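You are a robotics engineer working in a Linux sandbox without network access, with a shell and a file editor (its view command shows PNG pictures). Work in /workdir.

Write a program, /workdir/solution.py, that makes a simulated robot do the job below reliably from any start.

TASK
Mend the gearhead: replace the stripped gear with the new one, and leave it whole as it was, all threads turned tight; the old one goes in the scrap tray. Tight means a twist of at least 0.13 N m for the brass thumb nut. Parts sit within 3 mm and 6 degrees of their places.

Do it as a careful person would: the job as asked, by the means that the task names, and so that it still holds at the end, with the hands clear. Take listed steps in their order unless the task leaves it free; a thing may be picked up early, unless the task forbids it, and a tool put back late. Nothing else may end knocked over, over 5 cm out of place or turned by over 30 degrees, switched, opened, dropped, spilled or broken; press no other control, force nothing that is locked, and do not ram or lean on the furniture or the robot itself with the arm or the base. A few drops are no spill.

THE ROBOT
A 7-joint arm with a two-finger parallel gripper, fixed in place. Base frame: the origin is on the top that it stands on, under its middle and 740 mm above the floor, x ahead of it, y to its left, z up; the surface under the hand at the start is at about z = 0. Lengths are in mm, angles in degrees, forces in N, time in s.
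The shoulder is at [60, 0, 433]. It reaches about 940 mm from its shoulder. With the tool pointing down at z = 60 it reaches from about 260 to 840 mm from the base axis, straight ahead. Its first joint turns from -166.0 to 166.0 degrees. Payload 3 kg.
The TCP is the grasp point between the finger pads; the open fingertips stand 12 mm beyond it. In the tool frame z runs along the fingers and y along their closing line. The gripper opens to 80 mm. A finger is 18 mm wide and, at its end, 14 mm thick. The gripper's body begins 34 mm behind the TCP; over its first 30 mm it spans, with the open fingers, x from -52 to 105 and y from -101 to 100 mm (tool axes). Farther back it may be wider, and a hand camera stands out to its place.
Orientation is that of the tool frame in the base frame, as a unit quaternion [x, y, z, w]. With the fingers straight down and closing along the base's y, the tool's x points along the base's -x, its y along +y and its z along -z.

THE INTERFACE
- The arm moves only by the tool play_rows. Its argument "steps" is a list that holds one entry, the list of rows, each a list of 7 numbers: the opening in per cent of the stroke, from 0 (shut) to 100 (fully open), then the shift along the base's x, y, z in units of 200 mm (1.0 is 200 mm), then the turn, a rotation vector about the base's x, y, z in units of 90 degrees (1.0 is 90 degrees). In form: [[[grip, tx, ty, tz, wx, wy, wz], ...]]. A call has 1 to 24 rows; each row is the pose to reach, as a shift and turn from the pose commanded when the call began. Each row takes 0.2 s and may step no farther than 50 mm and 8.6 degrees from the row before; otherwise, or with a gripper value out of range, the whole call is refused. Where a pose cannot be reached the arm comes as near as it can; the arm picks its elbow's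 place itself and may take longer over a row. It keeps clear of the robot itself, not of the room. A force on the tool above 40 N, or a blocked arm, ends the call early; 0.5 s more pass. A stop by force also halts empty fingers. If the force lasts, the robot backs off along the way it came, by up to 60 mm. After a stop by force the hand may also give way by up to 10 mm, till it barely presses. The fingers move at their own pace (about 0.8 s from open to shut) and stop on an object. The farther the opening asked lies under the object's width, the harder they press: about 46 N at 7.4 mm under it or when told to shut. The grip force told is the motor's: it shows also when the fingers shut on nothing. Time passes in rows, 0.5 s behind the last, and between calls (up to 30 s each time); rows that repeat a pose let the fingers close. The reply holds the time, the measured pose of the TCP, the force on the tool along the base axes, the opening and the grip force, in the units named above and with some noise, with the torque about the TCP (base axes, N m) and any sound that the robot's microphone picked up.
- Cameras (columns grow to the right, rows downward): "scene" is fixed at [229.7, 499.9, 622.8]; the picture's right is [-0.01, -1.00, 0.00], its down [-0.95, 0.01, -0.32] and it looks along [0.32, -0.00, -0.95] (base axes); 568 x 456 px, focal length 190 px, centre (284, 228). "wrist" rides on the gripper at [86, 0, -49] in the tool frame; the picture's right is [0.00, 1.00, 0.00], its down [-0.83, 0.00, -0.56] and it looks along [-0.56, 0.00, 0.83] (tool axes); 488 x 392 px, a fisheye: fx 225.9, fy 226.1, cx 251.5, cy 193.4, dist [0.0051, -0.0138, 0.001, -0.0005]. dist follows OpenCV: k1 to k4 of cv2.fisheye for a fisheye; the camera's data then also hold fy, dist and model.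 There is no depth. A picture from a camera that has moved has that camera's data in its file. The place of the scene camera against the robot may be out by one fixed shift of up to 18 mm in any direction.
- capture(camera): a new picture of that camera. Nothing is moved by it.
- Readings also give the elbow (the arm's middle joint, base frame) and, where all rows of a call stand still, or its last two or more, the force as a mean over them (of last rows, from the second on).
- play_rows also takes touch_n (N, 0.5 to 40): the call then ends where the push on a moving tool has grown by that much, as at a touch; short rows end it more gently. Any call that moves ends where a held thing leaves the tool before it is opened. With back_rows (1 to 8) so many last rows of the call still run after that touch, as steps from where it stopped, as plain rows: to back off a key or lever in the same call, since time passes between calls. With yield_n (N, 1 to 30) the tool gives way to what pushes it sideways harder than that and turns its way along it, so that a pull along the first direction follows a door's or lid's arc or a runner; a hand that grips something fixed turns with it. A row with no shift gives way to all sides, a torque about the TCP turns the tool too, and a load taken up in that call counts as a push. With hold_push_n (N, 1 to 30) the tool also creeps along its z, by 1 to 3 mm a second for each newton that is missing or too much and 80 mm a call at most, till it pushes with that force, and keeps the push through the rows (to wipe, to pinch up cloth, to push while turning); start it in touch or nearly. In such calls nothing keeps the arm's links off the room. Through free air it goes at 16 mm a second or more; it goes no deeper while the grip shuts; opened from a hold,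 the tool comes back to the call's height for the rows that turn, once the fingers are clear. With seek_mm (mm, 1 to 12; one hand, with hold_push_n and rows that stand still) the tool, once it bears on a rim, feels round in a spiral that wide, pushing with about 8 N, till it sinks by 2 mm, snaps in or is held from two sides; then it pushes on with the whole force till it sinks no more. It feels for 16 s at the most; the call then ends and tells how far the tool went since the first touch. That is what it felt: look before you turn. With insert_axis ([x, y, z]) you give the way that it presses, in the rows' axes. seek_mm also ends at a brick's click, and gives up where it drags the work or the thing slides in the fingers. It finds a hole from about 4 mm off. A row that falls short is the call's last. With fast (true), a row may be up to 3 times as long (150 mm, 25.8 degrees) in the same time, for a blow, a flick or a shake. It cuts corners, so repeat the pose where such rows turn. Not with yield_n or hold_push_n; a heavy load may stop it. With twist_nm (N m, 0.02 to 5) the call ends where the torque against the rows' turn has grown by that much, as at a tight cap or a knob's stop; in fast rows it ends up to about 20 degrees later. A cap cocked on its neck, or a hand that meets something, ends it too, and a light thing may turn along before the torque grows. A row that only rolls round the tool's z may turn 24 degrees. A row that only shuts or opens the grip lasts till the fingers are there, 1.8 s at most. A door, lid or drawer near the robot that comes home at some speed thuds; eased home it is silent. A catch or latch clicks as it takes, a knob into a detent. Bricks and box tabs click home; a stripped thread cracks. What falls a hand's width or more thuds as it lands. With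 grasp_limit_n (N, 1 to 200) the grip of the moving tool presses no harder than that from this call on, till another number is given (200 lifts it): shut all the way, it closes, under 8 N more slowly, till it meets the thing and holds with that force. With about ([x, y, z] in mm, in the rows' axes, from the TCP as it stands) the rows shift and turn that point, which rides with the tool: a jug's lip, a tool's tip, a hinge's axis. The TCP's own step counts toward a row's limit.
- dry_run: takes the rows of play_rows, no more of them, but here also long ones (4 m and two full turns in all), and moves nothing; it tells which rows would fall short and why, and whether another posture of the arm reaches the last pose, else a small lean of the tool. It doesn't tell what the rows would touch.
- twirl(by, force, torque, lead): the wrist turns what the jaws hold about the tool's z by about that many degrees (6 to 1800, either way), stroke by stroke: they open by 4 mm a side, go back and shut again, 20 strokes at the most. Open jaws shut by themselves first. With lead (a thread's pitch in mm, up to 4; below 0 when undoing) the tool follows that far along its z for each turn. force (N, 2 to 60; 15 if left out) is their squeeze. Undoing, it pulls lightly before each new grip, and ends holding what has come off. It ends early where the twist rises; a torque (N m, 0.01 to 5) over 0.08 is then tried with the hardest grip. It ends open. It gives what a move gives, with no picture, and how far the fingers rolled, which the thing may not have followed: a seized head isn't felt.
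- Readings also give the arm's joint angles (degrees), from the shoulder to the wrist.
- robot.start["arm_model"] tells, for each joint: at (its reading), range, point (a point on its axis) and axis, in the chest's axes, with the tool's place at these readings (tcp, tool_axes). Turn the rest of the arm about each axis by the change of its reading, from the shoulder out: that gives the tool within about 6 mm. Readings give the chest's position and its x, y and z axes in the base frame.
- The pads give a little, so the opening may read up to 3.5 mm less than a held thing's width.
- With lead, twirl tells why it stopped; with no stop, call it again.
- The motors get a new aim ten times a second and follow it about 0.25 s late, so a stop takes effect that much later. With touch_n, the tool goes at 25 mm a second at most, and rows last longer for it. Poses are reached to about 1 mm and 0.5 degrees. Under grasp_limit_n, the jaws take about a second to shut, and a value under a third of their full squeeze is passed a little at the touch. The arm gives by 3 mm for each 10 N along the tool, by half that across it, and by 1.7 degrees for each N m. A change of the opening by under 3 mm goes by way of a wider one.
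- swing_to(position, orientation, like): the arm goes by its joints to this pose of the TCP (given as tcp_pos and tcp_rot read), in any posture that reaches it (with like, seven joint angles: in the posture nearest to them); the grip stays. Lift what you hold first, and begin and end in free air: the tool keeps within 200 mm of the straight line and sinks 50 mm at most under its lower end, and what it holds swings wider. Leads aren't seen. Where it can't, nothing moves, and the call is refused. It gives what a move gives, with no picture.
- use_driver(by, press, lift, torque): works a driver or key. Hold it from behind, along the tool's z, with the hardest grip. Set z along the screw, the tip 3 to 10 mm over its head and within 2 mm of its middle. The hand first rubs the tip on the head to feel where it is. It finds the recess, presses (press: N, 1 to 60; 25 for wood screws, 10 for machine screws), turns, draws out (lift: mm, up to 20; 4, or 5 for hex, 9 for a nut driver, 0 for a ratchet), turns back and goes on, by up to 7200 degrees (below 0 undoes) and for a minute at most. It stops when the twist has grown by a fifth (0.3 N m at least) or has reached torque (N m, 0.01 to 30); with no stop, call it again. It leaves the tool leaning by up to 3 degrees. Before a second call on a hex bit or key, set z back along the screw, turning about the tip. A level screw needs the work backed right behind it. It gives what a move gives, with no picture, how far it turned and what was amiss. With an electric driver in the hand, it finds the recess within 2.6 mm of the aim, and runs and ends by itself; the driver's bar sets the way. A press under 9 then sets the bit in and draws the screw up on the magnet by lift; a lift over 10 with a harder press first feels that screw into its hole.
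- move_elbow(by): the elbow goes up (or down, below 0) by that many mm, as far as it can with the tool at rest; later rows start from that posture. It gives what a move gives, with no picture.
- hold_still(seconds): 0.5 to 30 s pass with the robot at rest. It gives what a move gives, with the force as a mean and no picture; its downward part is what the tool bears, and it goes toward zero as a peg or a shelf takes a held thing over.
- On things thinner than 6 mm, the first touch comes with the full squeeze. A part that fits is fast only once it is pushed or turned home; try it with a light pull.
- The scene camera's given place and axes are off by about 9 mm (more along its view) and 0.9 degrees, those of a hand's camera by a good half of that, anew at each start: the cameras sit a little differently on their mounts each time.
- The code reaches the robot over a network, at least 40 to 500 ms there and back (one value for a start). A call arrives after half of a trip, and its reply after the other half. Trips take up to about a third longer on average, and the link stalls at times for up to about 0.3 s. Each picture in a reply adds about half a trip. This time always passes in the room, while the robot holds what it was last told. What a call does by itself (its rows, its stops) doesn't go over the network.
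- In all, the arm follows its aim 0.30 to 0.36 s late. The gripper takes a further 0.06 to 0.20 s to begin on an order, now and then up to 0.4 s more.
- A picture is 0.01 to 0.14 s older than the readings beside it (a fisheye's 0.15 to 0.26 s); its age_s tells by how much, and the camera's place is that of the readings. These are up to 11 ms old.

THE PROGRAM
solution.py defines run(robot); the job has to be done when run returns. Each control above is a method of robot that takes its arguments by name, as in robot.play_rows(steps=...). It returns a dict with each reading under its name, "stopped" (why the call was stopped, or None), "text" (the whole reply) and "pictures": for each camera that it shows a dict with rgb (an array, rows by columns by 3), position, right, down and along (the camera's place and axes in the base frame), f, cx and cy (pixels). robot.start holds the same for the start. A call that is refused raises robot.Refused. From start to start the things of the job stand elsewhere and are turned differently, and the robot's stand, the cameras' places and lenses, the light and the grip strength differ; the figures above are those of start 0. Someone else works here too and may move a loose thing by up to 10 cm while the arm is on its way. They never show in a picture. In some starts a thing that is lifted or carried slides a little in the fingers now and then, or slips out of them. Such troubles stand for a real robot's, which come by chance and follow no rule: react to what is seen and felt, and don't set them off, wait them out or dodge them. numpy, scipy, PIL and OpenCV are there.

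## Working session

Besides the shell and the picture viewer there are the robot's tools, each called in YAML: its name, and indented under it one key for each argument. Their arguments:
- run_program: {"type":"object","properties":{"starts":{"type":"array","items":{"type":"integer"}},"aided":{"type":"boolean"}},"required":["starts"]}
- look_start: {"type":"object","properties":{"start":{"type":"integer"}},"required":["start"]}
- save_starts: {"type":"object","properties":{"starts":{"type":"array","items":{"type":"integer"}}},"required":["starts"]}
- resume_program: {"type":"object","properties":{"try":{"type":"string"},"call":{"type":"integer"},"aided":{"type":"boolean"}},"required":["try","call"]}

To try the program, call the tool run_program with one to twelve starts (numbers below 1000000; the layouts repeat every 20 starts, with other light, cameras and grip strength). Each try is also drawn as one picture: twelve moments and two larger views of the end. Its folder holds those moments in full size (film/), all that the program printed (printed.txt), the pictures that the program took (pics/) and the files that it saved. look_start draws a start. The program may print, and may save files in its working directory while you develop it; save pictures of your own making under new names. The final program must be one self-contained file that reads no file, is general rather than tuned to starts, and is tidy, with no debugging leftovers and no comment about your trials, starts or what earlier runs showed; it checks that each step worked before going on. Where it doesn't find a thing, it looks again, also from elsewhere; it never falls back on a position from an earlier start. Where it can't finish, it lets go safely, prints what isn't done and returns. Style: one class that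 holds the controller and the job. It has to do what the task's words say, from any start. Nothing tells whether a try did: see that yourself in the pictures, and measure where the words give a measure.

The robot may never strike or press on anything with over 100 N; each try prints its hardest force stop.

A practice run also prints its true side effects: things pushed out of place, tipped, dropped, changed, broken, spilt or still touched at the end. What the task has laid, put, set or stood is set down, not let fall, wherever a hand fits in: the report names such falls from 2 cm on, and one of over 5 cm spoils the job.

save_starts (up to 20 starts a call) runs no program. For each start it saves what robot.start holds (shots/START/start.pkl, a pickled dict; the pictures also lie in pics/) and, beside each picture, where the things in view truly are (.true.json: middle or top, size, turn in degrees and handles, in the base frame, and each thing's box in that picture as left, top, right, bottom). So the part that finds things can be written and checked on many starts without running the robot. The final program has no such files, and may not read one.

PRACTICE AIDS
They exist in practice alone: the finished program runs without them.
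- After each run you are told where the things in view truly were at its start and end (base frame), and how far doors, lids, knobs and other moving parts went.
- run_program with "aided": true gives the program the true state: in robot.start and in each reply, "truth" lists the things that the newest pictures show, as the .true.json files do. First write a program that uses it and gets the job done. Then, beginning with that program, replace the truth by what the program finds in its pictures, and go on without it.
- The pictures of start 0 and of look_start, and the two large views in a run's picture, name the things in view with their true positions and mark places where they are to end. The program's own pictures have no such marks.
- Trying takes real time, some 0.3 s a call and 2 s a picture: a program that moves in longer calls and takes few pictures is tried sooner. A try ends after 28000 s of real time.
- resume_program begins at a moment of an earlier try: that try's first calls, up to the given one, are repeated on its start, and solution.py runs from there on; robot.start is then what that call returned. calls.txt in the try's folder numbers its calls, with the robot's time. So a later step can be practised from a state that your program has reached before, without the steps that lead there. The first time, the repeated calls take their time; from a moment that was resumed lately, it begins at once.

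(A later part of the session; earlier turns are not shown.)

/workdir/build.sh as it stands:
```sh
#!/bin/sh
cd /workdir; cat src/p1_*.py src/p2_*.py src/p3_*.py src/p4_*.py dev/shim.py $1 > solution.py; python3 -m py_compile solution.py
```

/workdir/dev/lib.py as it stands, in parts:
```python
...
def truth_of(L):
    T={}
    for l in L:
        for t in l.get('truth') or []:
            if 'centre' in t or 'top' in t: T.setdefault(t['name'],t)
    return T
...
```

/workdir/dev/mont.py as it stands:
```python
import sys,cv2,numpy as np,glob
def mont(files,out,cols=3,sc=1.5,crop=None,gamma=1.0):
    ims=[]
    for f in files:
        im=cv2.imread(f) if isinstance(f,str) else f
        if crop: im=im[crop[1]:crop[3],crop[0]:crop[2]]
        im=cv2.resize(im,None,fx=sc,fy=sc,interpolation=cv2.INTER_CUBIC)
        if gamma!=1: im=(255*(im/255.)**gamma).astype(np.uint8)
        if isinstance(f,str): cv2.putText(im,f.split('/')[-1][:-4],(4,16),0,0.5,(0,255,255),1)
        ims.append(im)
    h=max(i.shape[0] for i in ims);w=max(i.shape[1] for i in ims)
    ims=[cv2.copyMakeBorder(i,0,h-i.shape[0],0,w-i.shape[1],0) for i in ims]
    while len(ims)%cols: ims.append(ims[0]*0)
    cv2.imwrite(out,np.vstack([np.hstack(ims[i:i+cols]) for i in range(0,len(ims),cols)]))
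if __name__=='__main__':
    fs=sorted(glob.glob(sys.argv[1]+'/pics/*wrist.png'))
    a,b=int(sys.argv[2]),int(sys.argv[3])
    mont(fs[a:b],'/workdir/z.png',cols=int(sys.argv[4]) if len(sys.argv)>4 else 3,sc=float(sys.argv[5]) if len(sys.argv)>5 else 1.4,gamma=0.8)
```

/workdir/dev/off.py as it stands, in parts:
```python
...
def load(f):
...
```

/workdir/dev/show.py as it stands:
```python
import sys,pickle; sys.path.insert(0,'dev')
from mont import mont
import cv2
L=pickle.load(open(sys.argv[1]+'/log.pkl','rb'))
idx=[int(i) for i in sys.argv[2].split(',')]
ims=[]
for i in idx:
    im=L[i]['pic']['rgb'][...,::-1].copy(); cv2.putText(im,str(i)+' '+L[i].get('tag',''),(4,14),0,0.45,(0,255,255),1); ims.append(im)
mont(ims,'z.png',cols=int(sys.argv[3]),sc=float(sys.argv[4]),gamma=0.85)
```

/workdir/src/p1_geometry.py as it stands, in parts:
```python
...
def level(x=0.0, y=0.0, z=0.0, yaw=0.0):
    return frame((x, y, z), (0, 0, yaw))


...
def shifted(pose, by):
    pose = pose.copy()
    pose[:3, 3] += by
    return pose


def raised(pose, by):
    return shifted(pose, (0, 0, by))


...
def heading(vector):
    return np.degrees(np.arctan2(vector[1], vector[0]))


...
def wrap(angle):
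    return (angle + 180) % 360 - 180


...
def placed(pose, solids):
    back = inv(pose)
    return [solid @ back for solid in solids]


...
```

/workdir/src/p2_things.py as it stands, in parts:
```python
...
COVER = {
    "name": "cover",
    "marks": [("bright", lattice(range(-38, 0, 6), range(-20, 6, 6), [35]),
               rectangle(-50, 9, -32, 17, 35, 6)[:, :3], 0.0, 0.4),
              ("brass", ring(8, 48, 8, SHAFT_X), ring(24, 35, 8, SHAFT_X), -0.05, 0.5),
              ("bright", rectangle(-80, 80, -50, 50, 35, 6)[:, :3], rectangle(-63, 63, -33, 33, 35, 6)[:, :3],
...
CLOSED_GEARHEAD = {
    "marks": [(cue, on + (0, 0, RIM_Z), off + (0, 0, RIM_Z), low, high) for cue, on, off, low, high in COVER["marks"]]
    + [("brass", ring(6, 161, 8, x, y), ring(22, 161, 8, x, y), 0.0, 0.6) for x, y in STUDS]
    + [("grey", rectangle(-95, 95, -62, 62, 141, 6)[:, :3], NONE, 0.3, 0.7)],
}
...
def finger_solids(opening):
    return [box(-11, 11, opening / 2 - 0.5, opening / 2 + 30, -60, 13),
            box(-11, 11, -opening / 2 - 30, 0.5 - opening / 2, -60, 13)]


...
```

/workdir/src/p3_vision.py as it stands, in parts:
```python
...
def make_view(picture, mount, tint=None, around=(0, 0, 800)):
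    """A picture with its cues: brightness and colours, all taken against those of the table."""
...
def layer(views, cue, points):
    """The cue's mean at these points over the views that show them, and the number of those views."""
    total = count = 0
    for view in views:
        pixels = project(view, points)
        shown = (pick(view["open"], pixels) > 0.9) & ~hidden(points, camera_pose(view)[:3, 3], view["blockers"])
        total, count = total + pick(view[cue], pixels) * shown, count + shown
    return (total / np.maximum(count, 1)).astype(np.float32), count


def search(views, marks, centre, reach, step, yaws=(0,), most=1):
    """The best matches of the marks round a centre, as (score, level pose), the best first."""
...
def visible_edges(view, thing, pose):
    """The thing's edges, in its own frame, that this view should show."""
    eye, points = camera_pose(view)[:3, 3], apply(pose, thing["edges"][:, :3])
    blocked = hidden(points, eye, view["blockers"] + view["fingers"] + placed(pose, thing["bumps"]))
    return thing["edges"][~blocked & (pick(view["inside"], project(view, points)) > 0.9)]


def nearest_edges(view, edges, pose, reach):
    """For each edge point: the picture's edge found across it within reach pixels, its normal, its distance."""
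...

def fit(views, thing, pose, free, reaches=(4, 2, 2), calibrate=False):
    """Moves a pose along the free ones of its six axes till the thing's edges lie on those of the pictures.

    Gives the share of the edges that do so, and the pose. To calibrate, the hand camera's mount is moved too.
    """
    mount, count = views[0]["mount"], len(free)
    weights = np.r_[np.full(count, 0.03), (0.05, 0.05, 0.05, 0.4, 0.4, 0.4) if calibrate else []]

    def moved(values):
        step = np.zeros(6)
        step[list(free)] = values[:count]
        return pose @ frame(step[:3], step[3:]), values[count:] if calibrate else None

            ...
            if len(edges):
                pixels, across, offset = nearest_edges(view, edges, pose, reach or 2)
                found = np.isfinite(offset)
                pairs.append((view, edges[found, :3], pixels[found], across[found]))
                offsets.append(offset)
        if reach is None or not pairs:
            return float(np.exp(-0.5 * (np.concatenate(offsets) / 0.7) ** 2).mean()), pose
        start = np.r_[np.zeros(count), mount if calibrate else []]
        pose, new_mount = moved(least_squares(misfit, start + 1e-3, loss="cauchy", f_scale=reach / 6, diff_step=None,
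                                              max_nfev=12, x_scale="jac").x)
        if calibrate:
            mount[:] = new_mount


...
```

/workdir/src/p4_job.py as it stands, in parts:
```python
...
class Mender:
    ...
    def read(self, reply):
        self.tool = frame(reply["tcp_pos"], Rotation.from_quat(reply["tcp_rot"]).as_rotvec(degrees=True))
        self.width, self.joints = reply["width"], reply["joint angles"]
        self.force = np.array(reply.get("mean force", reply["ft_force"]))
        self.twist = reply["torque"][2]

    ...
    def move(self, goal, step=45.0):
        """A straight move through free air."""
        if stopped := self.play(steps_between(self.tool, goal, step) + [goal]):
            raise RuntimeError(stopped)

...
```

```bash
cd /workdir && for s in 0 2 3 6 7 8 10 11 12 13 14; do echo "== $s: $(grep -h TRUE runs/014_start$s/log.txt | sed 's/TRUE in hand//; s/thumb //; s/ p[0-9]*\]//; s/ [0-9]*s / /; s/  */ /g' | tr '\n' ';')"; done | cut -c1-900
```

```text
== 0: [30 nut [ 0.4 0.2 14. ] 0;[59 nut [ 0.1 0.1 13.1] 1;[74 cover [ 0.3 -23.2 24.7] 0;[92 stripped gear [-0.3 -0. 18. ] 0;[115 new gear [-0.3 -0.2 1.7] 0;[116 new gear [-0.3 0.2 1.2] 3;[117 new gear [0.4 0.5 1.2] 1;[143 new gear [-0.6 -0.1 17.7] 0;[166 cover [ -0.3 -23.5 25.9] 0;[194 nut [-0.6 0. 12.3] 1;[239 nut [ 1.4 -0.1 12.9] 0;
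== 2: [30 nut [-1.1 0.4 14.5] 0;[57 nut [-0.2 -0.6 14.8] 1;[73 cover [ -0.3 -23. 24.4] 0;[77 cover [ 0. -23.9 27.5] 0;[80 cover [127. -57.4 92.9] 4;[102 stripped gear [ 1.3 0.4 17.9] 1;
== 3: [30 nut [ 0.8 -0.1 14.5] 1;
== 6: [31 nut [-0.1 -0.3 14.2] 0;[58 nut [ 0.1 -0.3 14.1] 0;[74 cover [ -0.8 -23.8 24.7] 0;[91 stripped gear [ 0.5 -0.2 17.3] 0;[95 stripped gear [ 1.3 -0.2 16.9] 10;[114 new gear [-3.4 0.4 3.1] 42;[115 new gear [-2.9 -0.2 3.8] 91;[134 new gear [-1.2 0.2 1.3] 90;[135 new gear [-1.5 0.3 1.5] 40;[151 new gear [-1.8 0.1 2. ] 42;[152 new gear [-1.5 -0.1 1.8] 92;[169 new gear [-1. 0.2 2.5] 90;[170 new gear [-1.4 -0.5 2.9] 140;[186 new gear [-2. -0.2 1.2] 136;[187 new gear [-2. -0.5 1.6] 86;[203 new gear [-0.9 -0. 0.4] 90;[204 new gear [-0.5 -0.5 0.5] 40;[222 new gear [-1.6 0.3 2.9] 42;[223 new gear [-2.3 0.3 2.3] 91;[240 new gear [-0.9 -0. 1.2] 90;[241 new gear [-1. -0.3 0.9] 40;[258 new gear [-2.2 -0.3 1.3] 42;[259 new gear [-1.6 -0.8 0.7] 1;[275 new gear [-1.3 0.4 17.5] 1;[300 cover [ -0. -23.4 25. ] 0;[326 nut [-0.8 -0.2 12.6] 1;[369 nut [ 0.1 0.3 11.7] 1;
== 7: [30 nut [ 0.8 -0.2 14.6] 1;[59 nut [ 0.7 0.3 14.5] 1;[75 cover [ -0.1 -23.3 25.8] 0;[93 stripped gear [ 1. -0.2 17.8] 0;[115 new gear [-0.8 -0.3 1.1] 1;[134 new gear [-0.8 -0.2 17.8] 1;
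== 8: [31 nut [ 0.3 -0.1 15.1] 1;[59 nut [-0.2 -0.1 14.6] 0;[75 cover [ -1.2 -23.8 24.6] 0;[93 stripped gear [-1. 0.1 18.4] 0;[116 new gear [-0.1 0.6 17.5] 0;[142 cover [ 0.6 -23.6 23.9] 0;[154 cover [ -0.7 -23.6 24.2] 4;[156 cover [ 0.5 -23.7 24.2] 1;[179 nut [-1.4 0.2 12.8] 1;[227 nut [-0.5 -0. 13.4] 0;
== 10: [31 nut [-0.4 0.5 14.1] 0;[60 nut [-0. 0.6 13.8] 0;[76 cover [ -0.3 -23.2 24.2] 0;[93 stripped gear [-0.4 0. 17.6] 0;[95 stripped gear [-0.6 -0.2 21.2] 0;[116 new gear [-2.7 -0.5 18.3] 0;[159 cover [ -0.7 -23.3 24.6] 0;[171 cover [ -1. -23.1 24.4] 3;[173 cover [ 0.7 -22.7 25.4] 0;[174 cover [ 1.4 -23.1 25. ] 2;[176 cover [ -0.9 -23.2 24.9] 1;[179 cover [ 2. -23. 25.] 2;[180 cover [ 1.1 -23.3 25.3] 0;[196 nut [-0.7 0.1 13.4] 0;[241 nut [-0.8 0. 12.9] 0;
== 11: [32 nut [-1.3 -0.1 14.2] 1;[58 nut [ 0.3 -0.5 13.7] 0;[74 cover [ 1.9 -23.6 24.6] 0;[76 cover [ 9.7 74.2 141.5] 173;
== 12: [30 nut [ 0.3 -0.4 14.6] 0;[56 nut [ 0.4 -0.2 14.2] 1;[72 cover [ -0.9 -23. 24.5] 0;[89 stripped gear [-1.9 -0. 17.4] 0;[95 stripped gear [-1.5 -0.4 21.1] 0;
== 13: [36 nut [-0.4 -0.1 13.3] 1;[67 nut [ 0.1 0.1 14. ] 1;[69 nut [49. 16.9 84.6] 90;[84 cover [ 1.3 -22.9 24.1] 0;[86 cover [-31.3 38.5 134.6] 159;
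== 14: [30 nut [ 0. 0.4 13.6] 1;[57 nut [ 0.4 -0.4 14.8] 0;[72 cover [ 0.8 -23. 25.7] 0;[89 stripped gear [-1.4 0.2 16.9] 0;[111 new gear [-2. 0.1 17.4] 0;
```

```bash
cd /workdir && for s in 0 6 7 8 10 12 14; do grep -A1 "'touch_n': 15" runs/014_start$s/trace.txt | head -2 | tail -1 | grep -o "F \[[^]]*\]"; done | tr '\n' ' '; echo; awk '$1>=76 && $1<=84' runs/014_start2/trace.txt | sed 's/stopped in row/SR/' | cut -c1-260; python3 - <<'E'
import pickle
for s,a,b in((2,13,19),(11,13,16),(13,14,17)):
    L=pickle.load(open('runs/014_start%d/log.pkl'%s,'rb'))
    for i in range(a,b): print(s,i,[(t['name'][:12],t['centre'],t['tilt']) for t in L[i]['truth'] if 'output' in t['name'] or 'cover' in t['name']])
E
grep -n "^76 \|^86 " runs/014_start11/calls.txt; ls runs/014_start11/film
```

```text
F [-0.4, 0.1, -2.6] F [1.0, -0.3, -3.2] F [-0.5, 0.6, -2.9] F [0.4, 1.3, -2.3] F [-0.1, -0.2, -2.7] F [0.4, -0.5, -3.6] F [0.2, -0.7, -2.5] 
76 pic 14 [('gearhead co', [670.0, -55.0, 95.0], 0), ('brass thumb', [609.0, -176.0, 12.0], 0)]
77 play_ 21  t 260.3 [358.8, 29.0, 119.5] yaw 136.0 [0.3 0.4] F [0.9, -0.6, -2.8] Tz 0.02 w 31.6 43.5 j [41, 19, -18, 161, 77, 6, -9]  
78 play_ 4  t 261.9 [331.3, 32.0, 119.5] yaw 120.1 [0.  0.3] F [-0.69, 0.2, -2.49] Tz 0.02 w 31.6 43.3 j [42, 18, -15, 163, 89, 5, -1]  
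79 pic 15 [('new gear', [320.0, -124.0, 17.0], 0), ('gearhead co', [311.0, 21.0, 92.0], 0), ('brass thumb', [445.0, -24.0, 12.0], 0)]
80 play_ 21  t 266.2 [353.1, -237.5, 120.0] yaw 74.7 [-0.1  0.1] F [-0.4, 1.0, 0.6] Tz 0.01 w 0.3 33.0 j [18, 30, -42, 150, 71, 21, 15] SR 12: the force on the tool passed its limit at 40 N (the readings are from a 
81 play_ 3  t 267.9 [353.0, -237.0, 120.0] yaw 74.9 [ 0.1 -0.2] F [0.07, 1.19, 0.59] Tz -0.02 w 30.0 0.1 j [18, 30, -42, 150, 72, 21, 14]  
82 play_ 10 {'touch_n': 20} t 270.9 [353.6, -236.7, 164.6] yaw 74.9 [ 0.3 -0.2] F [-0.5, -0.3, 0.7] Tz 0.04 w 30.0 0.1 j [29, 21, -56, 155, 55, 22, 27]  
83 play_ 6  t 273.2 [337.8, -149.0, 170.3] yaw 100.0 [-0.   0.3] F [-0.46, 0.22, -0.02] Tz 0.01 w 30.0 0.0 j [50, 8, -67, 168, 40, 12, 24]  
84 pic 16 [('steel outpu', [347.0, -287.0, 140.0], 14), ('new gear', [318.0, -115.0, 17.0], 0), ('gearhead co', [331.0, -100.0, 27.0], 3), ('stripped ge', [394.0, -270.0, 120.0], 1), ('gearhead ca', [380.0, -270.0, 83.0], 0)]
2 13 [('steel output', [357.0, -270.0, 134.0], 0), ('gearhead cov', [380.0, -270.0, 130.0], 0)]
2 14 [('steel output', [357.0, -270.0, 134.0], 0), ('gearhead cov', [670.0, -55.0, 95.0], 0)]
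2 15 [('steel output', [357.0, -270.0, 134.0], 0), ('gearhead cov', [311.0, 21.0, 92.0], 0)]
2 16 [('steel output', [347.0, -287.0, 140.0], 14), ('gearhead cov', [331.0, -100.0, 27.0], 3)]
2 17 [('steel output', [347.0, -287.0, 140.0], 14), ('gearhead cov', [331.0, -100.0, 27.0], 3)]
2 18 [('steel output', [347.0, -287.0, 140.0], 14), ('gearhead cov', [331.0, -100.0, 27.0], 3)]
11 13 [('steel output', [513.0, 132.0, 134.0], 0), ('gearhead cov', [530.0, 149.0, 130.0], 0)]
11 14 [('steel output', [473.0, 172.0, 22.0], 101), ('gearhead cov', [298.0, 193.0, 22.0], 171)]
11 15 [('steel output', [473.0, 172.0, 22.0], 101), ('gearhead cov', [298.0, 193.0, 22.0], 171)]
13 14 [('steel output', [479.0, 27.0, 134.0], 0), ('gearhead cov', [495.0, 43.0, 130.0], 0)]
13 15 [('steel output', [443.0, 74.0, 22.0], 101), ('gearhead cov', [346.0, 165.0, 27.0], 159)]
13 16 [('steel output', [443.0, 74.0, 22.0], 101), ('gearhead cov', [346.0, 165.0, 27.0], 159)]
76:76 236.8 s play_rows
86:86 256.1 s capture
00_0s.png
01_23s.png
02_58s.png
03_76s.png
04_92s.png
05_109s.png
06_140s.png
07_175s.png
08_208s.png
09_247s.png
10_311s.png
11_357s.png
```

View /workdir/runs/014_start11/film.png

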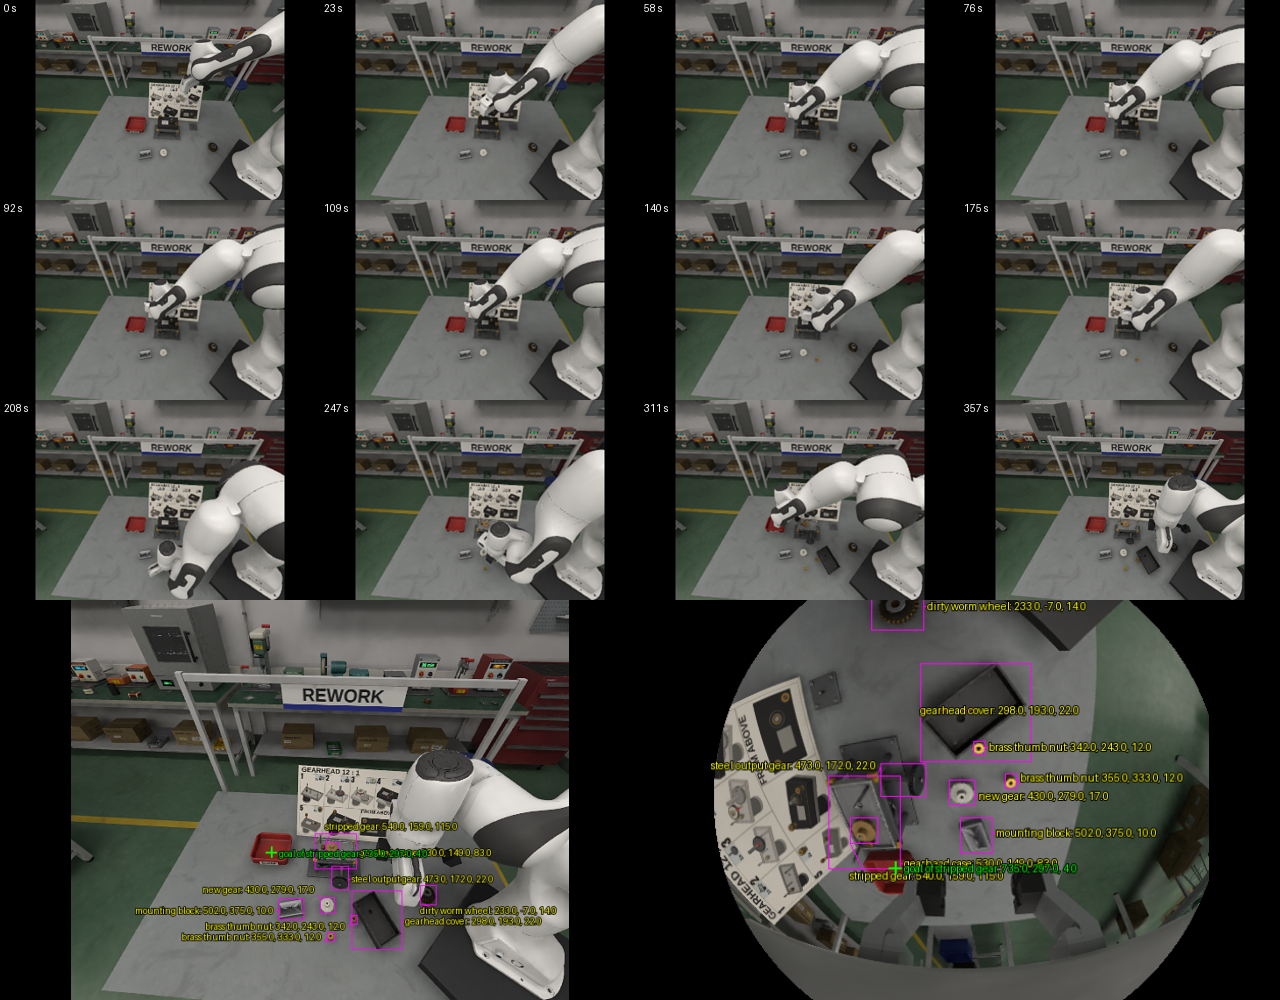

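```bash
cd /workdir && grep -h -A1 "elbow" runs/014_start{0,3,6,7,8,10,14}/log.txt | grep -v "^--" | cut -c1-110 | head -24; echo; cat runs/014_start1/log.txt | cut -c1-120; python3 - <<'E'
import pickle,numpy as np
L=pickle.load(open('runs/014_start1/log.pkl','rb'))
print(L[-1]['head'].round(2),L[-1]['mount'].round(2))
E
python3 dev/show.py runs/014_start1 0,1,2,3,5,6 3 0.8
```

```text
[32 124s p7] elbow [133.9, -16.6, -45.4, 139.4, -14.5, 53.4, 68.6]
[33 126s p7] elbow [84.6, -11.7, 2.8, 139.7, 1.1, 51.9, 56.7]
[35 130s p8] hold thumb nut 0.744 [ 0.5   0.5  -2.25]
[127 372s p27] elbow [16.0, 19.5, 87.1, 123.7, -23.5, 57.3, -123.9]
[128 375s p27] elbow [86.4, 1.5, 12.9, 124.7, -0.7, 53.6, -140.1]
[130 379s p28] locate new gear 0.835 [-40.45 501.73   0.  ] 0.000 [(np.float64(0.835), 0), (np.float64(0.82), 
[32 117s p7] elbow [133.2, 37.0, -130.4, 150.1, 32.0, 60.3, 39.2]
[32 117s p7] TROUBLE it found no way there; nothing moved
[34 121s p7] elbow [133.4, 37.4, -130.5, 150.4, 32.0, 60.2, 39.2]
[34 121s p7] TROUBLE it found no way there; nothing moved
[36 126s p7] elbow [133.4, 37.3, -130.4, 150.3, 31.9, 60.1, 39.3]
[36 126s p7] TROUBLE it found no way there; nothing moved
[38 130s p7] elbow [132.6, 38.0, -129.8, 150.2, 32.6, 60.6, 38.7]
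[124 358s p26] elbow [37.3, 20.1, 56.8, 110.7, -19.6, 59.6, -37.3]
[125 361s p26] elbow [86.2, 11.7, 3.4, 111.2, -0.9, 57.2, -50.2]
[127 364s p27] locate new gear 0.704 [ 55.2  611.35  22.2 ] 90.000 [(np.float64(0.704), 90), (np.float64(0.702
[32 122s p7] elbow [147.4, -2.7, -55.7, 128.1, -2.5, 53.3, 63.0]
[33 125s p7] elbow [113.1, -1.6, -21.7, 128.1, -0.5, 53.3, 61.5]
[35 128s p8] hold thumb nut 0.853 [-2.25  2.75 -1.5 ]
[153 413s p34] elbow [-8.5, 60.9, 123.3, 155.0, -48.4, 76.3, -74.8]
[153 413s p34] TROUBLE it found no way there; nothing moved
[159 427s p36] elbow [-5.2, 65.2, 121.4, 154.6, -51.9, 79.6, -71.9]
[159 427s p36] TROUBLE it found no way there; nothing moved
[165 441s p38] elbow [-3.0, 68.5, 120.2, 154.1, -54.4, 82.8, -70.2]

[0 0s p-1] STEP find the gearhead
[12 34s p5] STEP take off the first thumb nut
[14 45s p6] sighting thumb nut 0.671 [301.11 496.3  141.  ] [5.25 8.12 0.  ]
[14 45s p6] TROUBLE the thumb nut is not where it was
[15 49s p6] STEP take off the first thumb nut
[17 50s p7] sighting thumb nut 0.678 [301.61 495.8  141.  ] [5.75 7.62 0.  ]
[17 50s p7] TROUBLE the thumb nut is not where it was
[18 54s p7] STEP take off the first thumb nut
[20 55s p8] sighting thumb nut 0.672 [301.36 496.18 141.  ] [5.5 8.  0. ]
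[20 55s p8] TROUBLE the thumb nut is not where it was
[[-3.000e-02  1.000e+00  0.000e+00  2.674e+02]
 [-1.000e+00 -3.000e-02  0.000e+00  4.329e+02]
 [ 0.000e+00  0.000e+00  1.000e+00  0.000e+00]
 [ 0.000e+00  0.000e+00  0.000e+00  1.000e+00]] [19.75 -1.08  1.18  0.37 -3.5  -0.75]
```

View /workdir/z.png

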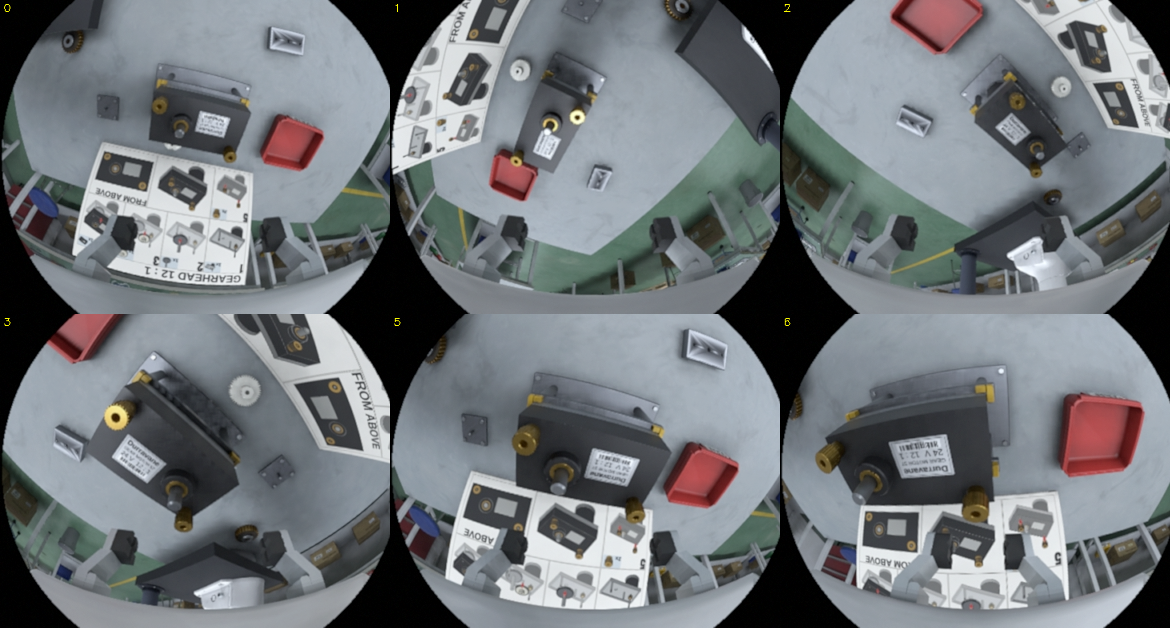

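```bash
cd /workdir && cat > dev/jt.py <<'E'
import re,sys,numpy as np
a,b=int(sys.argv[2]),int(sys.argv[3]); last=None
for l in open(sys.argv[1]+'/trace.txt'):
    m=re.match(r'(\d+) (\w+) (\d*) .*t [\d.]+ (\[[^\]]*\]) yaw (\S+) (\[[^\]]*\]).* j (\[[^\]]*\])',l)
    if m and a<=int(m[1])<=b:
        p=np.array(eval(m[4]))-(60,0,0); j=np.array(eval(m[7]))
        if last is None or np.abs(j-last).max()>8:
            az=np.degrees(np.arctan2(p[1],p[0]))
            print(m[1],m[3],'az %.0f r %.0f z %.0f roll %.0f'%(az,np.hypot(*p[:2]),p[2],(az+180-float(m[5])+225)%360-225),'lean %.0f'%np.linalg.norm(np.fromstring(m[6][1:-1],sep=' ')),m[7]); last=j
E
python3 dev/jt.py runs/014_start7 95 153; echo; python3 dev/jt.py runs/014_start3 0 33; python3 - <<'E'
import pickle
s=pickle.load(open('shots/0/start.pkl','rb')); print(s['arm_model'])
E
```

```text
95 8 az 75 r 765 z 209 roll -25 lean 0 [55, 60, 32, 66, -31, 62, -12]
99 4 az 74 r 735 z 52 roll -31 lean 0 [54, 72, 29, 68, -37, 49, -14]
103 10 az 79 r 764 z 212 roll -81 lean 0 [55, 63, 40, 65, -40, 65, -65]
105 10 az 67 r 684 z 119 roll -33 lean 0 [42, 55, 29, 90, -35, 44, -13]
107 7 az 63 r 611 z 149 roll -37 lean 0 [32, 42, 31, 111, -34, 37, -15]
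109 22 az 64 r 634 z 52 roll 75 lean 5 [52, 53, 12, 100, -9, 30, 78]
116 24 az 101 r 555 z 118 roll -4 lean 5 [66, 42, 34, 118, -39, 37, 22]
119 3 az 101 r 555 z 32 roll -4 lean 5 [72, 53, 26, 112, -45, 32, 25]
125 5 az 101 r 522 z 101 roll 1 lean 0 [68, 39, 27, 126, -44, 24, 32]
127 4 az 101 r 557 z 67 roll 0 lean 0 [71, 47, 26, 117, -45, 26, 31]
135 10 az 72 r 517 z 236 roll -18 lean 0 [30, 18, 40, 133, -20, 35, -4]
138 2 az 72 r 519 z 178 roll -18 lean 0 [36, 26, 33, 132, -30, 29, 2]
147 5 az 69 r 568 z 220 roll -22 lean 0 [32, 27, 36, 122, -25, 38, -4]
149 14 az 115 r 414 z 166 roll -25 lean 0 [60, 20, 46, 150, -45, 21, 8]
151 5 az 110 r 329 z 151 roll -30 lean 0 [55, 14, 41, 163, -52, 11, 7]
153 21 az 110 r 341 z 381 roll -114 lean 0 [-8, 61, 123, 155, -48, 76, -75]

1 5 az 30 r 449 z 330 roll 53 lean 0 [44, -9, -14, 145, -3, 44, 55]
3 16 az 31 r 395 z 330 roll -52 lean 0 [54, -19, -24, 154, -11, 44, -44]
5 16 az 35 r 525 z 330 roll -154 lean 0 [64, 4, -30, 130, 3, 46, -156]
7 6 az 24 r 452 z 230 roll -165 lean 0 [62, 7, -37, 147, 9, 28, -171]
9 16 az 26 r 496 z 231 roll -58 lean 0 [76, 17, -48, 137, 24, 33, -75]
11 16 az 29 r 463 z 230 roll 50 lean 0 [103, 25, -70, 142, 41, 37, 21]
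13 4 az 35 r 431 z 200 roll 70 lean 0 [110, 27, -68, 147, 50, 33, 35]
16 9 az 35 r 432 z 166 roll 70 lean 0 [101, 30, -57, 145, 58, 31, 30]
31 2 az 35 r 431 z 205 roll 70 lean 0 [111, 26, -69, 147, 49, 33, 35]
32 14 az 4 r 387 z 380 roll 64 lean 0 [133, 37, -130, 150, 32, 60, 39]
{'at': [82.01, -0.31, 0.69, 131.73, 0.0, 48.58, 82.7], 'range': [[-164.0, 164.0], [-99.0, 99.0], [-164.0, 164.0], [6.0, 174.0], [-164.0, 164.0], [-33.0, 179.0], [-209.0, 119.0]], 'point': [[60.0, 0.0, 0.0], [60.0, 0.0, 0.0], [59.8, -1.7, 316.0], [70.2, 80.1, 316.5], [113.7, 419.9, 124.3], [113.7, 419.9, 124.3], [124.9, 507.2, 17.3]], 'axis': [[0.0, 0.0, 1.0], [-0.9903, 0.1389, 0.0], [-0.0008, -0.0054, 1.0], [-0.9919, 0.127, -0.0001], [0.0953, 0.7439, -0.6615], [-0.9919, 0.127, 0.0], [0.0, 0.0001, -1.0]], 'slides': [False, False, False, False, False, False, False], 'tcp': [124.9, 507.2, -82.7], 'tool_axes': [[-1.0, 0.0, 0.0], [0.0, 1.0, 0.0001], [0.0, 0.0001, -1.0]]}
```

```bash
cd /workdir && cat > dev/h2.py <<'E'


def HOOK(m):
    r=m.robot.start; print(r['elbow'],r['joint angles'],r['tcp_pos'])
    for by in (30,30,60,200,10,10,200):
        r=m.robot.move_elbow(by=by); print(by,r['time_s'],r['elbow'],r['joint angles'],r['tcp_pos'],r['stopped'],r['text'].split('\n')[-1][:100])
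    m.read(r); m.opening=0
    for d in ((60,0,-100),(0,0,-80)):
        m.move(shifted(m.tool,d)); print(m.joints,m.tool[:3,3])
        for by in (10,10,200):
            r=m.robot.move_elbow(by=by); print(by,r['time_s'],r['elbow'],r['joint angles'],r['tcp_pos'],r['stopped'],r['text'].split('\n')[-1][:100])
    print(m.robot.dry_run(steps=[[[0,0,0,-0.5,0,0,0],[0,3,0,0,0,0,0]]])['text'])
    print(m.robot.dry_run(steps=[[[0,0,0,0.1,0,0,0]]]))
E
sed -i "s/self.shoulder = np.add(robot.start\[\"chest position\"\], robot.start\[\"arm_model\"\]\[\"point\"\]\[1\])/&/" src/p4_job.py; ./build.sh dev/h2.py
cat > dev/t9.py <<'E'
from lib import *
import sys
for d in sorted(glob.glob('../runs/01[24]_start*')):
    L=pickle.load(open(d+'/log.pkl','rb')); T=truth_of(L); c=T['gearhead cover']
    true=level(*c['centre'][:2],106,c['yaw'])
    mount=np.zeros(6); V=[]; tint=None
    for l in L[:6]:
        v=make_view(l['pic'],mount,tint,(*true[:2,3],250)); tint=v['tint']; v['fingers']=placed(l['tool'],finger_solids(l['width'])); V.append(v)
    _,g=search(V[:3],CLOSED_GEARHEAD['marks'],true[:2,3]+(5,-7),30,3,range(0,360,3))[0]
    s,p=fit(V[:3],COVER,raised(g,106),(0,1,5),(8,5,3,2),calibrate=True); m1=mount.copy()
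    s2,p2=fit(V,COVER,p,(0,1,5),(5,3,2,2),calibrate=True)
    e=lambda p:np.r_[(p-true)[:2,3],wrap(heading(p[:,0])-c['yaw'])].round(1)
    print(d[8:],e(g),'%.2f'%s,e(p),m1.round(1),'%.2f'%s2,e(p2),mount.round(1))
E
cd dev; python3 t9.py
```

```text
012_start0 [-1. -1.  0.] 0.89 [-0.3  0.5 -0. ] [ 1.8  4.3 -0.3  0.3  0.3  0. ] 0.89 [-0.4  0.3 -0.1] [ 1.6  4.1 -0.   0.3  0.3  0.1]
012_start3 [-1.  2.  0.] 0.91 [ 0.5 -0.9  0.2] [ -2.   -2.4 -11.9  -0.7  -0.2  -0.1] 0.90 [ 0.5 -0.8  0.1] [ -1.8  -1.9 -11.5  -0.6  -0.3  -0.1]
012_start4 [-1. -1. -3.] 0.86 [0.4 0.6 0.1] [-5.7  1.7  5.1 -0.8  0.1 -0.1] 0.87 [0.3 0.6 0. ] [-6.3  1.5  5.4 -0.8  0.2 -0. ]
012_start5 [-1. -1.  0.] 0.88 [ 0.5 -0.9 -0. ] [-3.9  2.4  2.7 -0.6 -0.1  0.2] 0.86 [ 0.4 -0.8  0.1] [-5.2  2.8  3.1 -0.5  0.1  0.2]
014_start0 [-1. -1. -3.] 0.88 [-0.3  0.5 -0. ] [ 1.6  4.2 -0.3  0.3  0.3  0. ] 0.88 [-0.4  0.3 -0.1] [ 1.4  4.4 -0.   0.3  0.3  0.1]
014_start1 [-1.  2.  3.] 0.89 [-0.3  0.2  0. ] [ 2.1 -7.8 -5.6 -0.6 -0.  -0.4] 0.89 [-0.3  0.1  0. ] [ 1.  -6.9 -5.7 -0.4  0.2 -0.3]
014_start10 [ 2. -1.  0.] 0.85 [ 0.5 -0.2 -0.2] [-1.8  3.4  2.  -0.5  0.1 -0.3] 0.83 [ 0.4 -0.1 -0. ] [-2.3  3.3  2.2 -0.5  0.2 -0.4]
014_start11 [-1.  2.  0.] 0.87 [-0.4 -0.1 -0. ] [-4.7  3.2  0.6  0.1  0.4  0.5] 0.88 [-0.5 -0.1  0. ] [-5.7  4.6  0.8  0.4  0.6  0.6]
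014_start12 [-1. -1. -3.] 0.87 [ 0.4 -0.4 -0.2] [ 4.8 -5.4 -6.8 -0.5 -0.3 -0.1] 0.88 [ 0.5 -0.5 -0.2] [ 4.1 -4.6 -7.3 -0.4 -0.1 -0.1]
014_start13 [-4. -7.  0.] 0.60 [ 0.6 -8.1  1.4] [-6.8 -5.5 -8.6 -1.7  1.4 -1.6] 0.47 [ 1.1 -8.   1.3] [-0.6 -6.1 -8.9 -1.8  0.2 -1.7]
014_start14 [-1. -1.  0.] 0.91 [-0.2 -0.1 -0.1] [ 0.5 -3.4  6.1 -0.4  0.1 -0.2] 0.91 [-0.2 -0.2 -0. ] [-0.1 -2.9  5.9 -0.2  0.2 -0.2]
014_start2 [-1. -1.  3.] 0.90 [-0.3 -0.4 -0.1] [-2.1  1.   0.8  0.4  0.2  0.2] 0.88 [-0.3 -0.4  0. ] [-2.4  1.8  0.8  0.6  0.2  0.2]
014_start3 [-1.  2.  0.] 0.90 [ 0.5 -0.9  0.1] [ -1.8  -2.2 -11.9  -0.7  -0.3  -0.2] 0.89 [ 0.5 -0.8  0.1] [ -1.8  -1.8 -11.5  -0.6  -0.3  -0.1]
014_start6 [-1. -1. -3.] 0.88 [ 0.5 -0.2 -0.1] [ 0.6 -3.9 -4.8 -0.5  0.4  0.4] 0.89 [ 0.6 -0.2 -0.1] [ 0.8 -2.1 -4.9 -0.1  0.4  0.4]
014_start7 [ 2. -4.  0.] 0.92 [ 0.2  0.4 -0. ] [ 5.6  3.9 -9.1 -1.1 -0.3  0.2] 0.91 [0.1 0.5 0.1] [ 4.6  4.1 -9.  -1.  -0.1  0.2]
014_start8 [-1. -1.  0.] 0.88 [-0.  -1.1 -0.3] [2.8 0.9 2.8 0.  0.1 0.2] 0.86 [ 0.1 -1.1 -0.1] [2.3 2.  3.1 0.3 0.2 0.1]
```

resume_program:
  try: "014_start3"
  call: 32

```text
start 3: the program ran to its end; ended at 133 s after 17 calls; force stops 0; side effects: rw nut0 is still touched; picture: runs/015_start3/film.png
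truly, at the start (base frame, mm): steel output gear middle [493.0, 220.0, 134.0], turned 0.0 degrees; new gear middle [689.0, 122.0, 17.0], turned 161.0 degrees; gearhead cover middle [470.0, 220.0, 130.0], turned 0.0 degrees; brass thumb nut middle [414.0, 247.0, 153.0], turned 0.0 degrees; brass thumb nut middle [526.0, 193.0, 153.0], turned 0.0 degrees; scrap tray top [220.0, 260.0, 4.0], turned 0.0 degrees; gearhead case middle [470.0, 220.0, 83.0], turned 0.0 degrees; leaflet middle [535.0, 469.0, 133.0], turned 2.0 degrees; scrap tray middle [220.0, 260.0, 20.0], turned 0.0 degrees
truly, at the end (base frame, mm): new gear middle [689.0, 122.0, 17.0], turned 161.0 degrees; gearhead cover middle [470.0, 220.0, 130.0], turned 0.0 degrees; brass thumb nut middle [505.0, 29.0, 186.0], turned -27.0 degrees; brass thumb nut middle [526.0, 193.0, 153.0], turned 0.0 degrees; scrap tray top [220.0, 260.0, 4.0], turned 0.0 degrees; gearhead case middle [470.0, 220.0, 83.0], turned 0.0 degrees; mounting block middle [330.0, 40.0, 10.0], turned 13.0 degrees; dirty worm wheel middle [790.0, 120.0, 14.0], turned 13.0 degrees; scrap tray middle [220.0, 260.0, 20.0], turned 0.0 degrees; leaflet middle [535.0, 469.0, 133.0], turned 2.0 degrees
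.4, 29.2, 379.7] None chest axes: [[1.0, 0.0, 0.0], [0.0, 1.0, 0.0], [0.0, 0.0, 1.0]]
30 118.5 [1.8, 55.3, 748.1] [160.0, 26.5, -155.9, 151.5, 13.1, 53.9, 54.1] [446.4, 29.1, 379.6] None chest axes: [[1.0, 0.0, 0.0], [0.0, 1.0, 0.0], [0.0, 0.0, 1.0]]
60 119.5 [1.8, 55.3, 748.1] [160.0, 26.5, -155.9, 151.5, 13.1, 53.9, 54.1] [446.3, 29.2, 379.7] None chest axes: [[1.0, 0.0, 0.0], [0.0, 1.0, 0.0], [0.0, 0.0, 1.0]]
200 120.5 [1.8, 55.3, 748.1] [160.0, 26.5, -155.9, 151.5, 13.1, 53.9, 54.1] [446.3, 29.2, 379.6] None chest axes: [[1.0, 0.0, 0.0], [0.0, 1.0, 0.0], [0.0, 0.0, 1.0]]
10 121.5 [1.8, 55.3, 748.1] [160.0, 26.5, -155.9, 151.5, 13.1, 53.9, 54.1] [446.3, 29.2, 379.6] None chest axes: [[1.0, 0.0, 0.0], [0.0, 1.0, 0.0], [0.0, 0.0, 1.0]]
10 122.5 [1.8, 55.3, 748.1] [160.0, 26.5, -155.9, 151.5, 13.1, 53.9, 54.1] [446.3, 29.2, 379.6] None chest axes: [[1.0, 0.0, 0.0], [0.0, 1.0, 0.0], [0.0, 0.0, 1.0]]
200 123.5 [1.8, 55.3, 748.1] [160.0, 26.5, -155.9, 151.5, 13.1, 53.9, 54.1] [446.3, 29.2, 379.7] None chest axes: [[1.0, 0.0, 0.0], [0.0, 1.0, 0.0], [0.0, 0.0, 1.0]]
[131.6, 3.9, -127.5, 146.8, 5.4, 35.9, 59.7] [506.3  27.8 280.7]
10 126.1 [130.4, 20.6, 753.7] [131.6, 3.9, -127.5, 146.8, 5.4, 35.9, 59.7] [506.3, 27.8, 280.7] None chest axes: [[1.0, 0.0, 0.0], [0.0, 1.0, 0.0], [0.0, 0.0, 1.0]]
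10 127.1 [130.4, 20.6, 753.7] [131.6, 3.9, -127.5, 146.8, 5.4, 35.9, 59.7] [506.3, 27.9, 280.7] None chest axes: [[1.0, 0.0, 0.0], [0.0, 1.0, 0.0], [0.0, 0.0, 1.0]]
200 128.1 [130.4, 20.6, 753.7] [131.6, 3.9, -127.5, 146.8, 5.4, 35.9, 59.7] [506.3, 27.9, 280.7] None chest axes: [[1.0, 0.0, 0.0], [0.0, 1.0, 0.0], [0.0, 0.0, 1.0]]
[136.3, -14.1, -136.4, 146.7, -23.4, 25.0, 80.4] [505.7  28.5 201. ]
10 131.0 [197.1, -13.0, 731.7] [161.0, -10.5, -159.0, 147.4, -9.4, 23.2, 70.5] [505.6, 28.6, 200.9] None chest axes: [[1.0, 0.0, 0.0], [0.0, 1.0, 0.0], [0.0, 0.0, 1.0]]
10 132.0 [197.1, -13.0, 731.7] [161.0, -10.5, -159.0, 147.4, -9.5, 23.2, 70.5] [505.6, 28.6, 200.8] None chest axes: [[1.0, 0.0, 0.0], [0.0, 1.0, 0.0], [0.0, 0.0, 1.0]]
200 133.0 [197.1, -13.0, 731.7] [161.0, -10.5, -159.0, 147.4, -9.5, 23.2, 70.5] [505.6, 28.6, 200.8] None chest axes: [[1.0, 0.0, 0.0], [0.0, 1.0, 0.0], [0.0, 0.0, 1.0]]
would fall short: row 2 (row 2: joint 1 at its end (1 is at the shoulder); short by 252.0 mm and 0.0 degrees; no clear posture reaches the last pose from here)
{'stopped': None, 'text': 'every row is in reach', 'every row is in reach': '', 'pictures': {}}
sim 133 s, real 31 s, cpu 1
```

```bash
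cd /workdir && python3 - <<'E'
p='src/p3_vision.py'; s=open(p).read()
s=s.replace('''def fit(views, thing, pose, free, reaches=(4, 2, 2), calibrate=False):''','''def fit(views, thing, pose, free, reaches=(4, 2, 2), calibrate=False, seen_at=None):''')
s=s.replace('''    Gives the share of the edges that do so, and the pose. To calibrate, the hand camera's mount is moved too.
''','''    Gives the share of the edges that do so, and the pose. To calibrate, the hand camera's mount is moved too;
    seen_at then holds the pose that each view by itself suggests.
''')
s=s.replace('''        for view in views:
            edges = visible_edges(view, thing, pose)
            if len(edges):
                pixels, across, offset = nearest_edges(view, edges, pose, reach or 2)
''','''        for view, seen in zip(views, seen_at or [pose] * len(views)):
            edges = visible_edges(view, thing, seen)
            if len(edges):
                pixels, across, offset = nearest_edges(view, edges, seen, reach or 2)
''')
s=s.replace('''        pose, new_mount = moved(least_squares(misfit, start + 1e-3, loss="cauchy", f_scale=reach / 6, diff_step=None,
                                              max_nfev=12, x_scale="jac").x)
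''','''        pose, new_mount = moved(least_squares(misfit, start + 1e-3, loss="soft_l1" if seen_at else "cauchy",
                                              f_scale=reach / 6, max_nfev=30 if seen_at else 12, x_scale="jac").x)
        seen_at = None
''')
open(p,'w').write(s)
E
cat > dev/t9.py <<'E'
from lib import *
import sys
for d in sorted(glob.glob('../runs/01[04]_start*')):
    L=pickle.load(open(d+'/log.pkl','rb')); T=truth_of(L); c=T['gearhead cover']
    true=level(*c['centre'][:2],106,c['yaw'])
    mount=np.zeros(6); V=[]; tint=None; t0=time.time()
    for l in L[:3]:
        v=make_view(l['pic'],mount,tint,(*true[:2,3],250)); tint=v['tint']; v['fingers']=placed(l['tool'],finger_solids(l.get('width',80))); V.append(v)
    _,g=search(V[:3],CLOSED_GEARHEAD['marks'],true[:2,3]+(5,-7),30,3,range(0,360,3))[0]
    y=heading(g[:,0]); seen=[]; sh=[]
    for v in V:
        _,p=search([v],CLOSED_GEARHEAD['marks'],g[:2,3],24,2,y+np.arange(-6,7,2))[0]
        s,p=fit([v],COVER,raised(p,106),(0,1,2,5),(6,4,2)); seen.append(p); sh.append(s)
    s,p=fit(V[:3],COVER,raised(g,106),(0,1,5),(3,4,3,2),calibrate=True,seen_at=seen); m1=mount.copy()
    e=lambda p:np.r_[(p-true)[:2,3],wrap(heading(p[:,0])-c['yaw'])].round(1)
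    print(d[8:],np.round(sh,2),'%.2f'%s,e(p),m1.round(1),'%.1f'%(time.time()-t0))
E
cd dev; python3 t9.py
```

```text
Traceback (most recent call last):
  File "/workdir/dev/t9.py", line 8, in <module>
    v=make_view(l['pic'],mount,tint,(*true[:2,3],250)); tint=v['tint']; v['fingers']=placed(l['tool'],finger_solids(l.get('width',80))); V.append(v)
                                                                                            ~^^^^^^^^
KeyError: 'tool'
```

```bash
cd /workdir/dev && python3 - <<'E'
import pickle
L=pickle.load(open('../runs/010_start1/log.pkl','rb')); print([ (k) for k in L[0]], len(L), [l.get('tag') for l in L])
E
sed -i "s/v\['fingers'\]=placed(l\['tool'\],finger_solids(l.get('width',80)))/v['fingers']=placed(l['tool'] if 'tool' in l else v['given']@inv(CT),finger_solids(80))/; s/^import sys/CT=np.eye(4); CT[:3,:3]=np.array([[0,1,0],[-.83,0,-.56],[-.56,0,.83]]).T; CT[:3,3]=CAMERA_AT/" t9.py; python3 t9.py
```

```text
['tag', 'pic', 'truth'] 10 ['start', 'start', '', '', '', '', '', '', '', '']
010_start1 [0.82 0.45 0.91] 0.76 [  2.  -12.   -1.2] [-10.4  -3.8  -4.2  -0.2  -0.4   0.7] 1.7
010_start10 [0.95 0.83 0.89] 0.88 [-5.1  1.6  0.2] [ 0.2  0.3 -1.1 -0.2  0.1 -0.7] 2.0
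010_start11 [0.91 0.87 0.84] 0.83 [-1.9 -3.3  1.4] [-10.8   4.    2.6   0.1   1.3  -0.3] 2.2
010_start12 [0.88 0.38 0.84] 0.56 [  25.9 -190.7   -0.2] [-193.4  -35.1   -0.8  -10.6    1.     1.6] 2.3
010_start2 [0.88 0.94 0.9 ] 0.85 [ 0.3 -0.2 -0. ] [ 2.5  0.8  0.6  0.4 -0.5 -0.2] 1.8
010_start26 [0.91 0.19 0.26] 0.24 [-43.9  95.7  44.5] [226.1 -58.2  48.3  -5.8 -28.6  -6.3] 1.9
010_start3 [0.89 0.91 0.83] 0.89 [1.5 0.2 0.4] [  0.3  -2.4 -11.4  -0.8  -0.4  -0.3] 1.6
010_start4 [0.91 0.96 0.82] 0.87 [-7.6  0.  -0.2] [-7.1 -4.7  0.8 -0.8  0.   0.1] 2.2
010_start5 [0.92 0.83 0.93] 0.88 [-10.4   5.   -1.1] [-0.3 -4.7 -3.1  0.  -0.4  1.1] 1.6
010_start7 [0.92 0.68 0.89] 0.71 [  14.4 -173.9    0.8] [-168.5  -13.2  -13.3   -4.5   -0.3   -0.7] 1.7
010_start8 [0.88 0.87 0.54] 0.66 [ -4.9 -10.7   3. ] [-1.7 13.9  9.3  1.3  0.3 -3.8] 2.1
010_start9 [0.94 0.21 0.26] 0.36 [-6.4 -0.3 47.8] [258.  -12.4 115.    5.7 -48.  -19.4] 2.1
014_start0 [0.91 0.94 0.79] 0.88 [-0.3  0.5 -0. ] [ 1.6  4.1 -0.3  0.3  0.3  0. ] 2.0
014_start1 [0.89 0.92 0.83] 0.89 [-0.3  0.2  0. ] [ 2.1 -7.8 -5.6 -0.6 -0.  -0.4] 1.9
014_start10 [0.87 0.89 0.75] 0.85 [ 0.5 -0.2 -0.2] [-1.8  3.4  2.  -0.5  0.1 -0.3] 1.3
014_start11 [0.89 0.93 0.78] 0.87 [-0.4 -0.1 -0. ] [-4.7  3.2  0.6  0.1  0.4  0.5] 2.0
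014_start12 [0.86 0.95 0.82] 0.87 [ 0.4 -0.4 -0.2] [ 4.8 -5.4 -6.8 -0.5 -0.3 -0.1] 1.8
014_start13 [0.9  0.65 0.64] 0.87 [-0.7  0.1  0. ] [ 3.6  4.  -3.5 -1.2  0.1 -0.4] 1.7
014_start14 [0.92 0.93 0.87] 0.91 [-0.2 -0.1 -0.1] [ 0.5 -3.4  6.1 -0.4  0.1 -0.2] 1.8
014_start2 [0.91 0.94 0.85] 0.91 [-0.3 -0.4 -0.1] [-2.1  1.   0.8  0.4  0.2  0.2] 1.2
014_start3 [0.94 0.76 0.53] 0.90 [ 0.5 -0.9  0.1] [ -1.8  -2.2 -11.9  -0.7  -0.3  -0.2] 1.4
014_start6 [0.89 0.91 0.89] 0.88 [ 0.5 -0.2 -0.1] [ 0.6 -3.9 -4.8 -0.5  0.4  0.4] 2.0
014_start7 [0.91 0.57 0.64] 0.92 [ 0.2  0.4 -0. ] [ 5.6  3.9 -9.1 -1.1 -0.3  0.2] 1.7
014_start8 [0.87 0.93 0.85] 0.88 [-0.  -1.1 -0.3] [2.8 0.9 2.8 0.  0.1 0.2] 1.8
```

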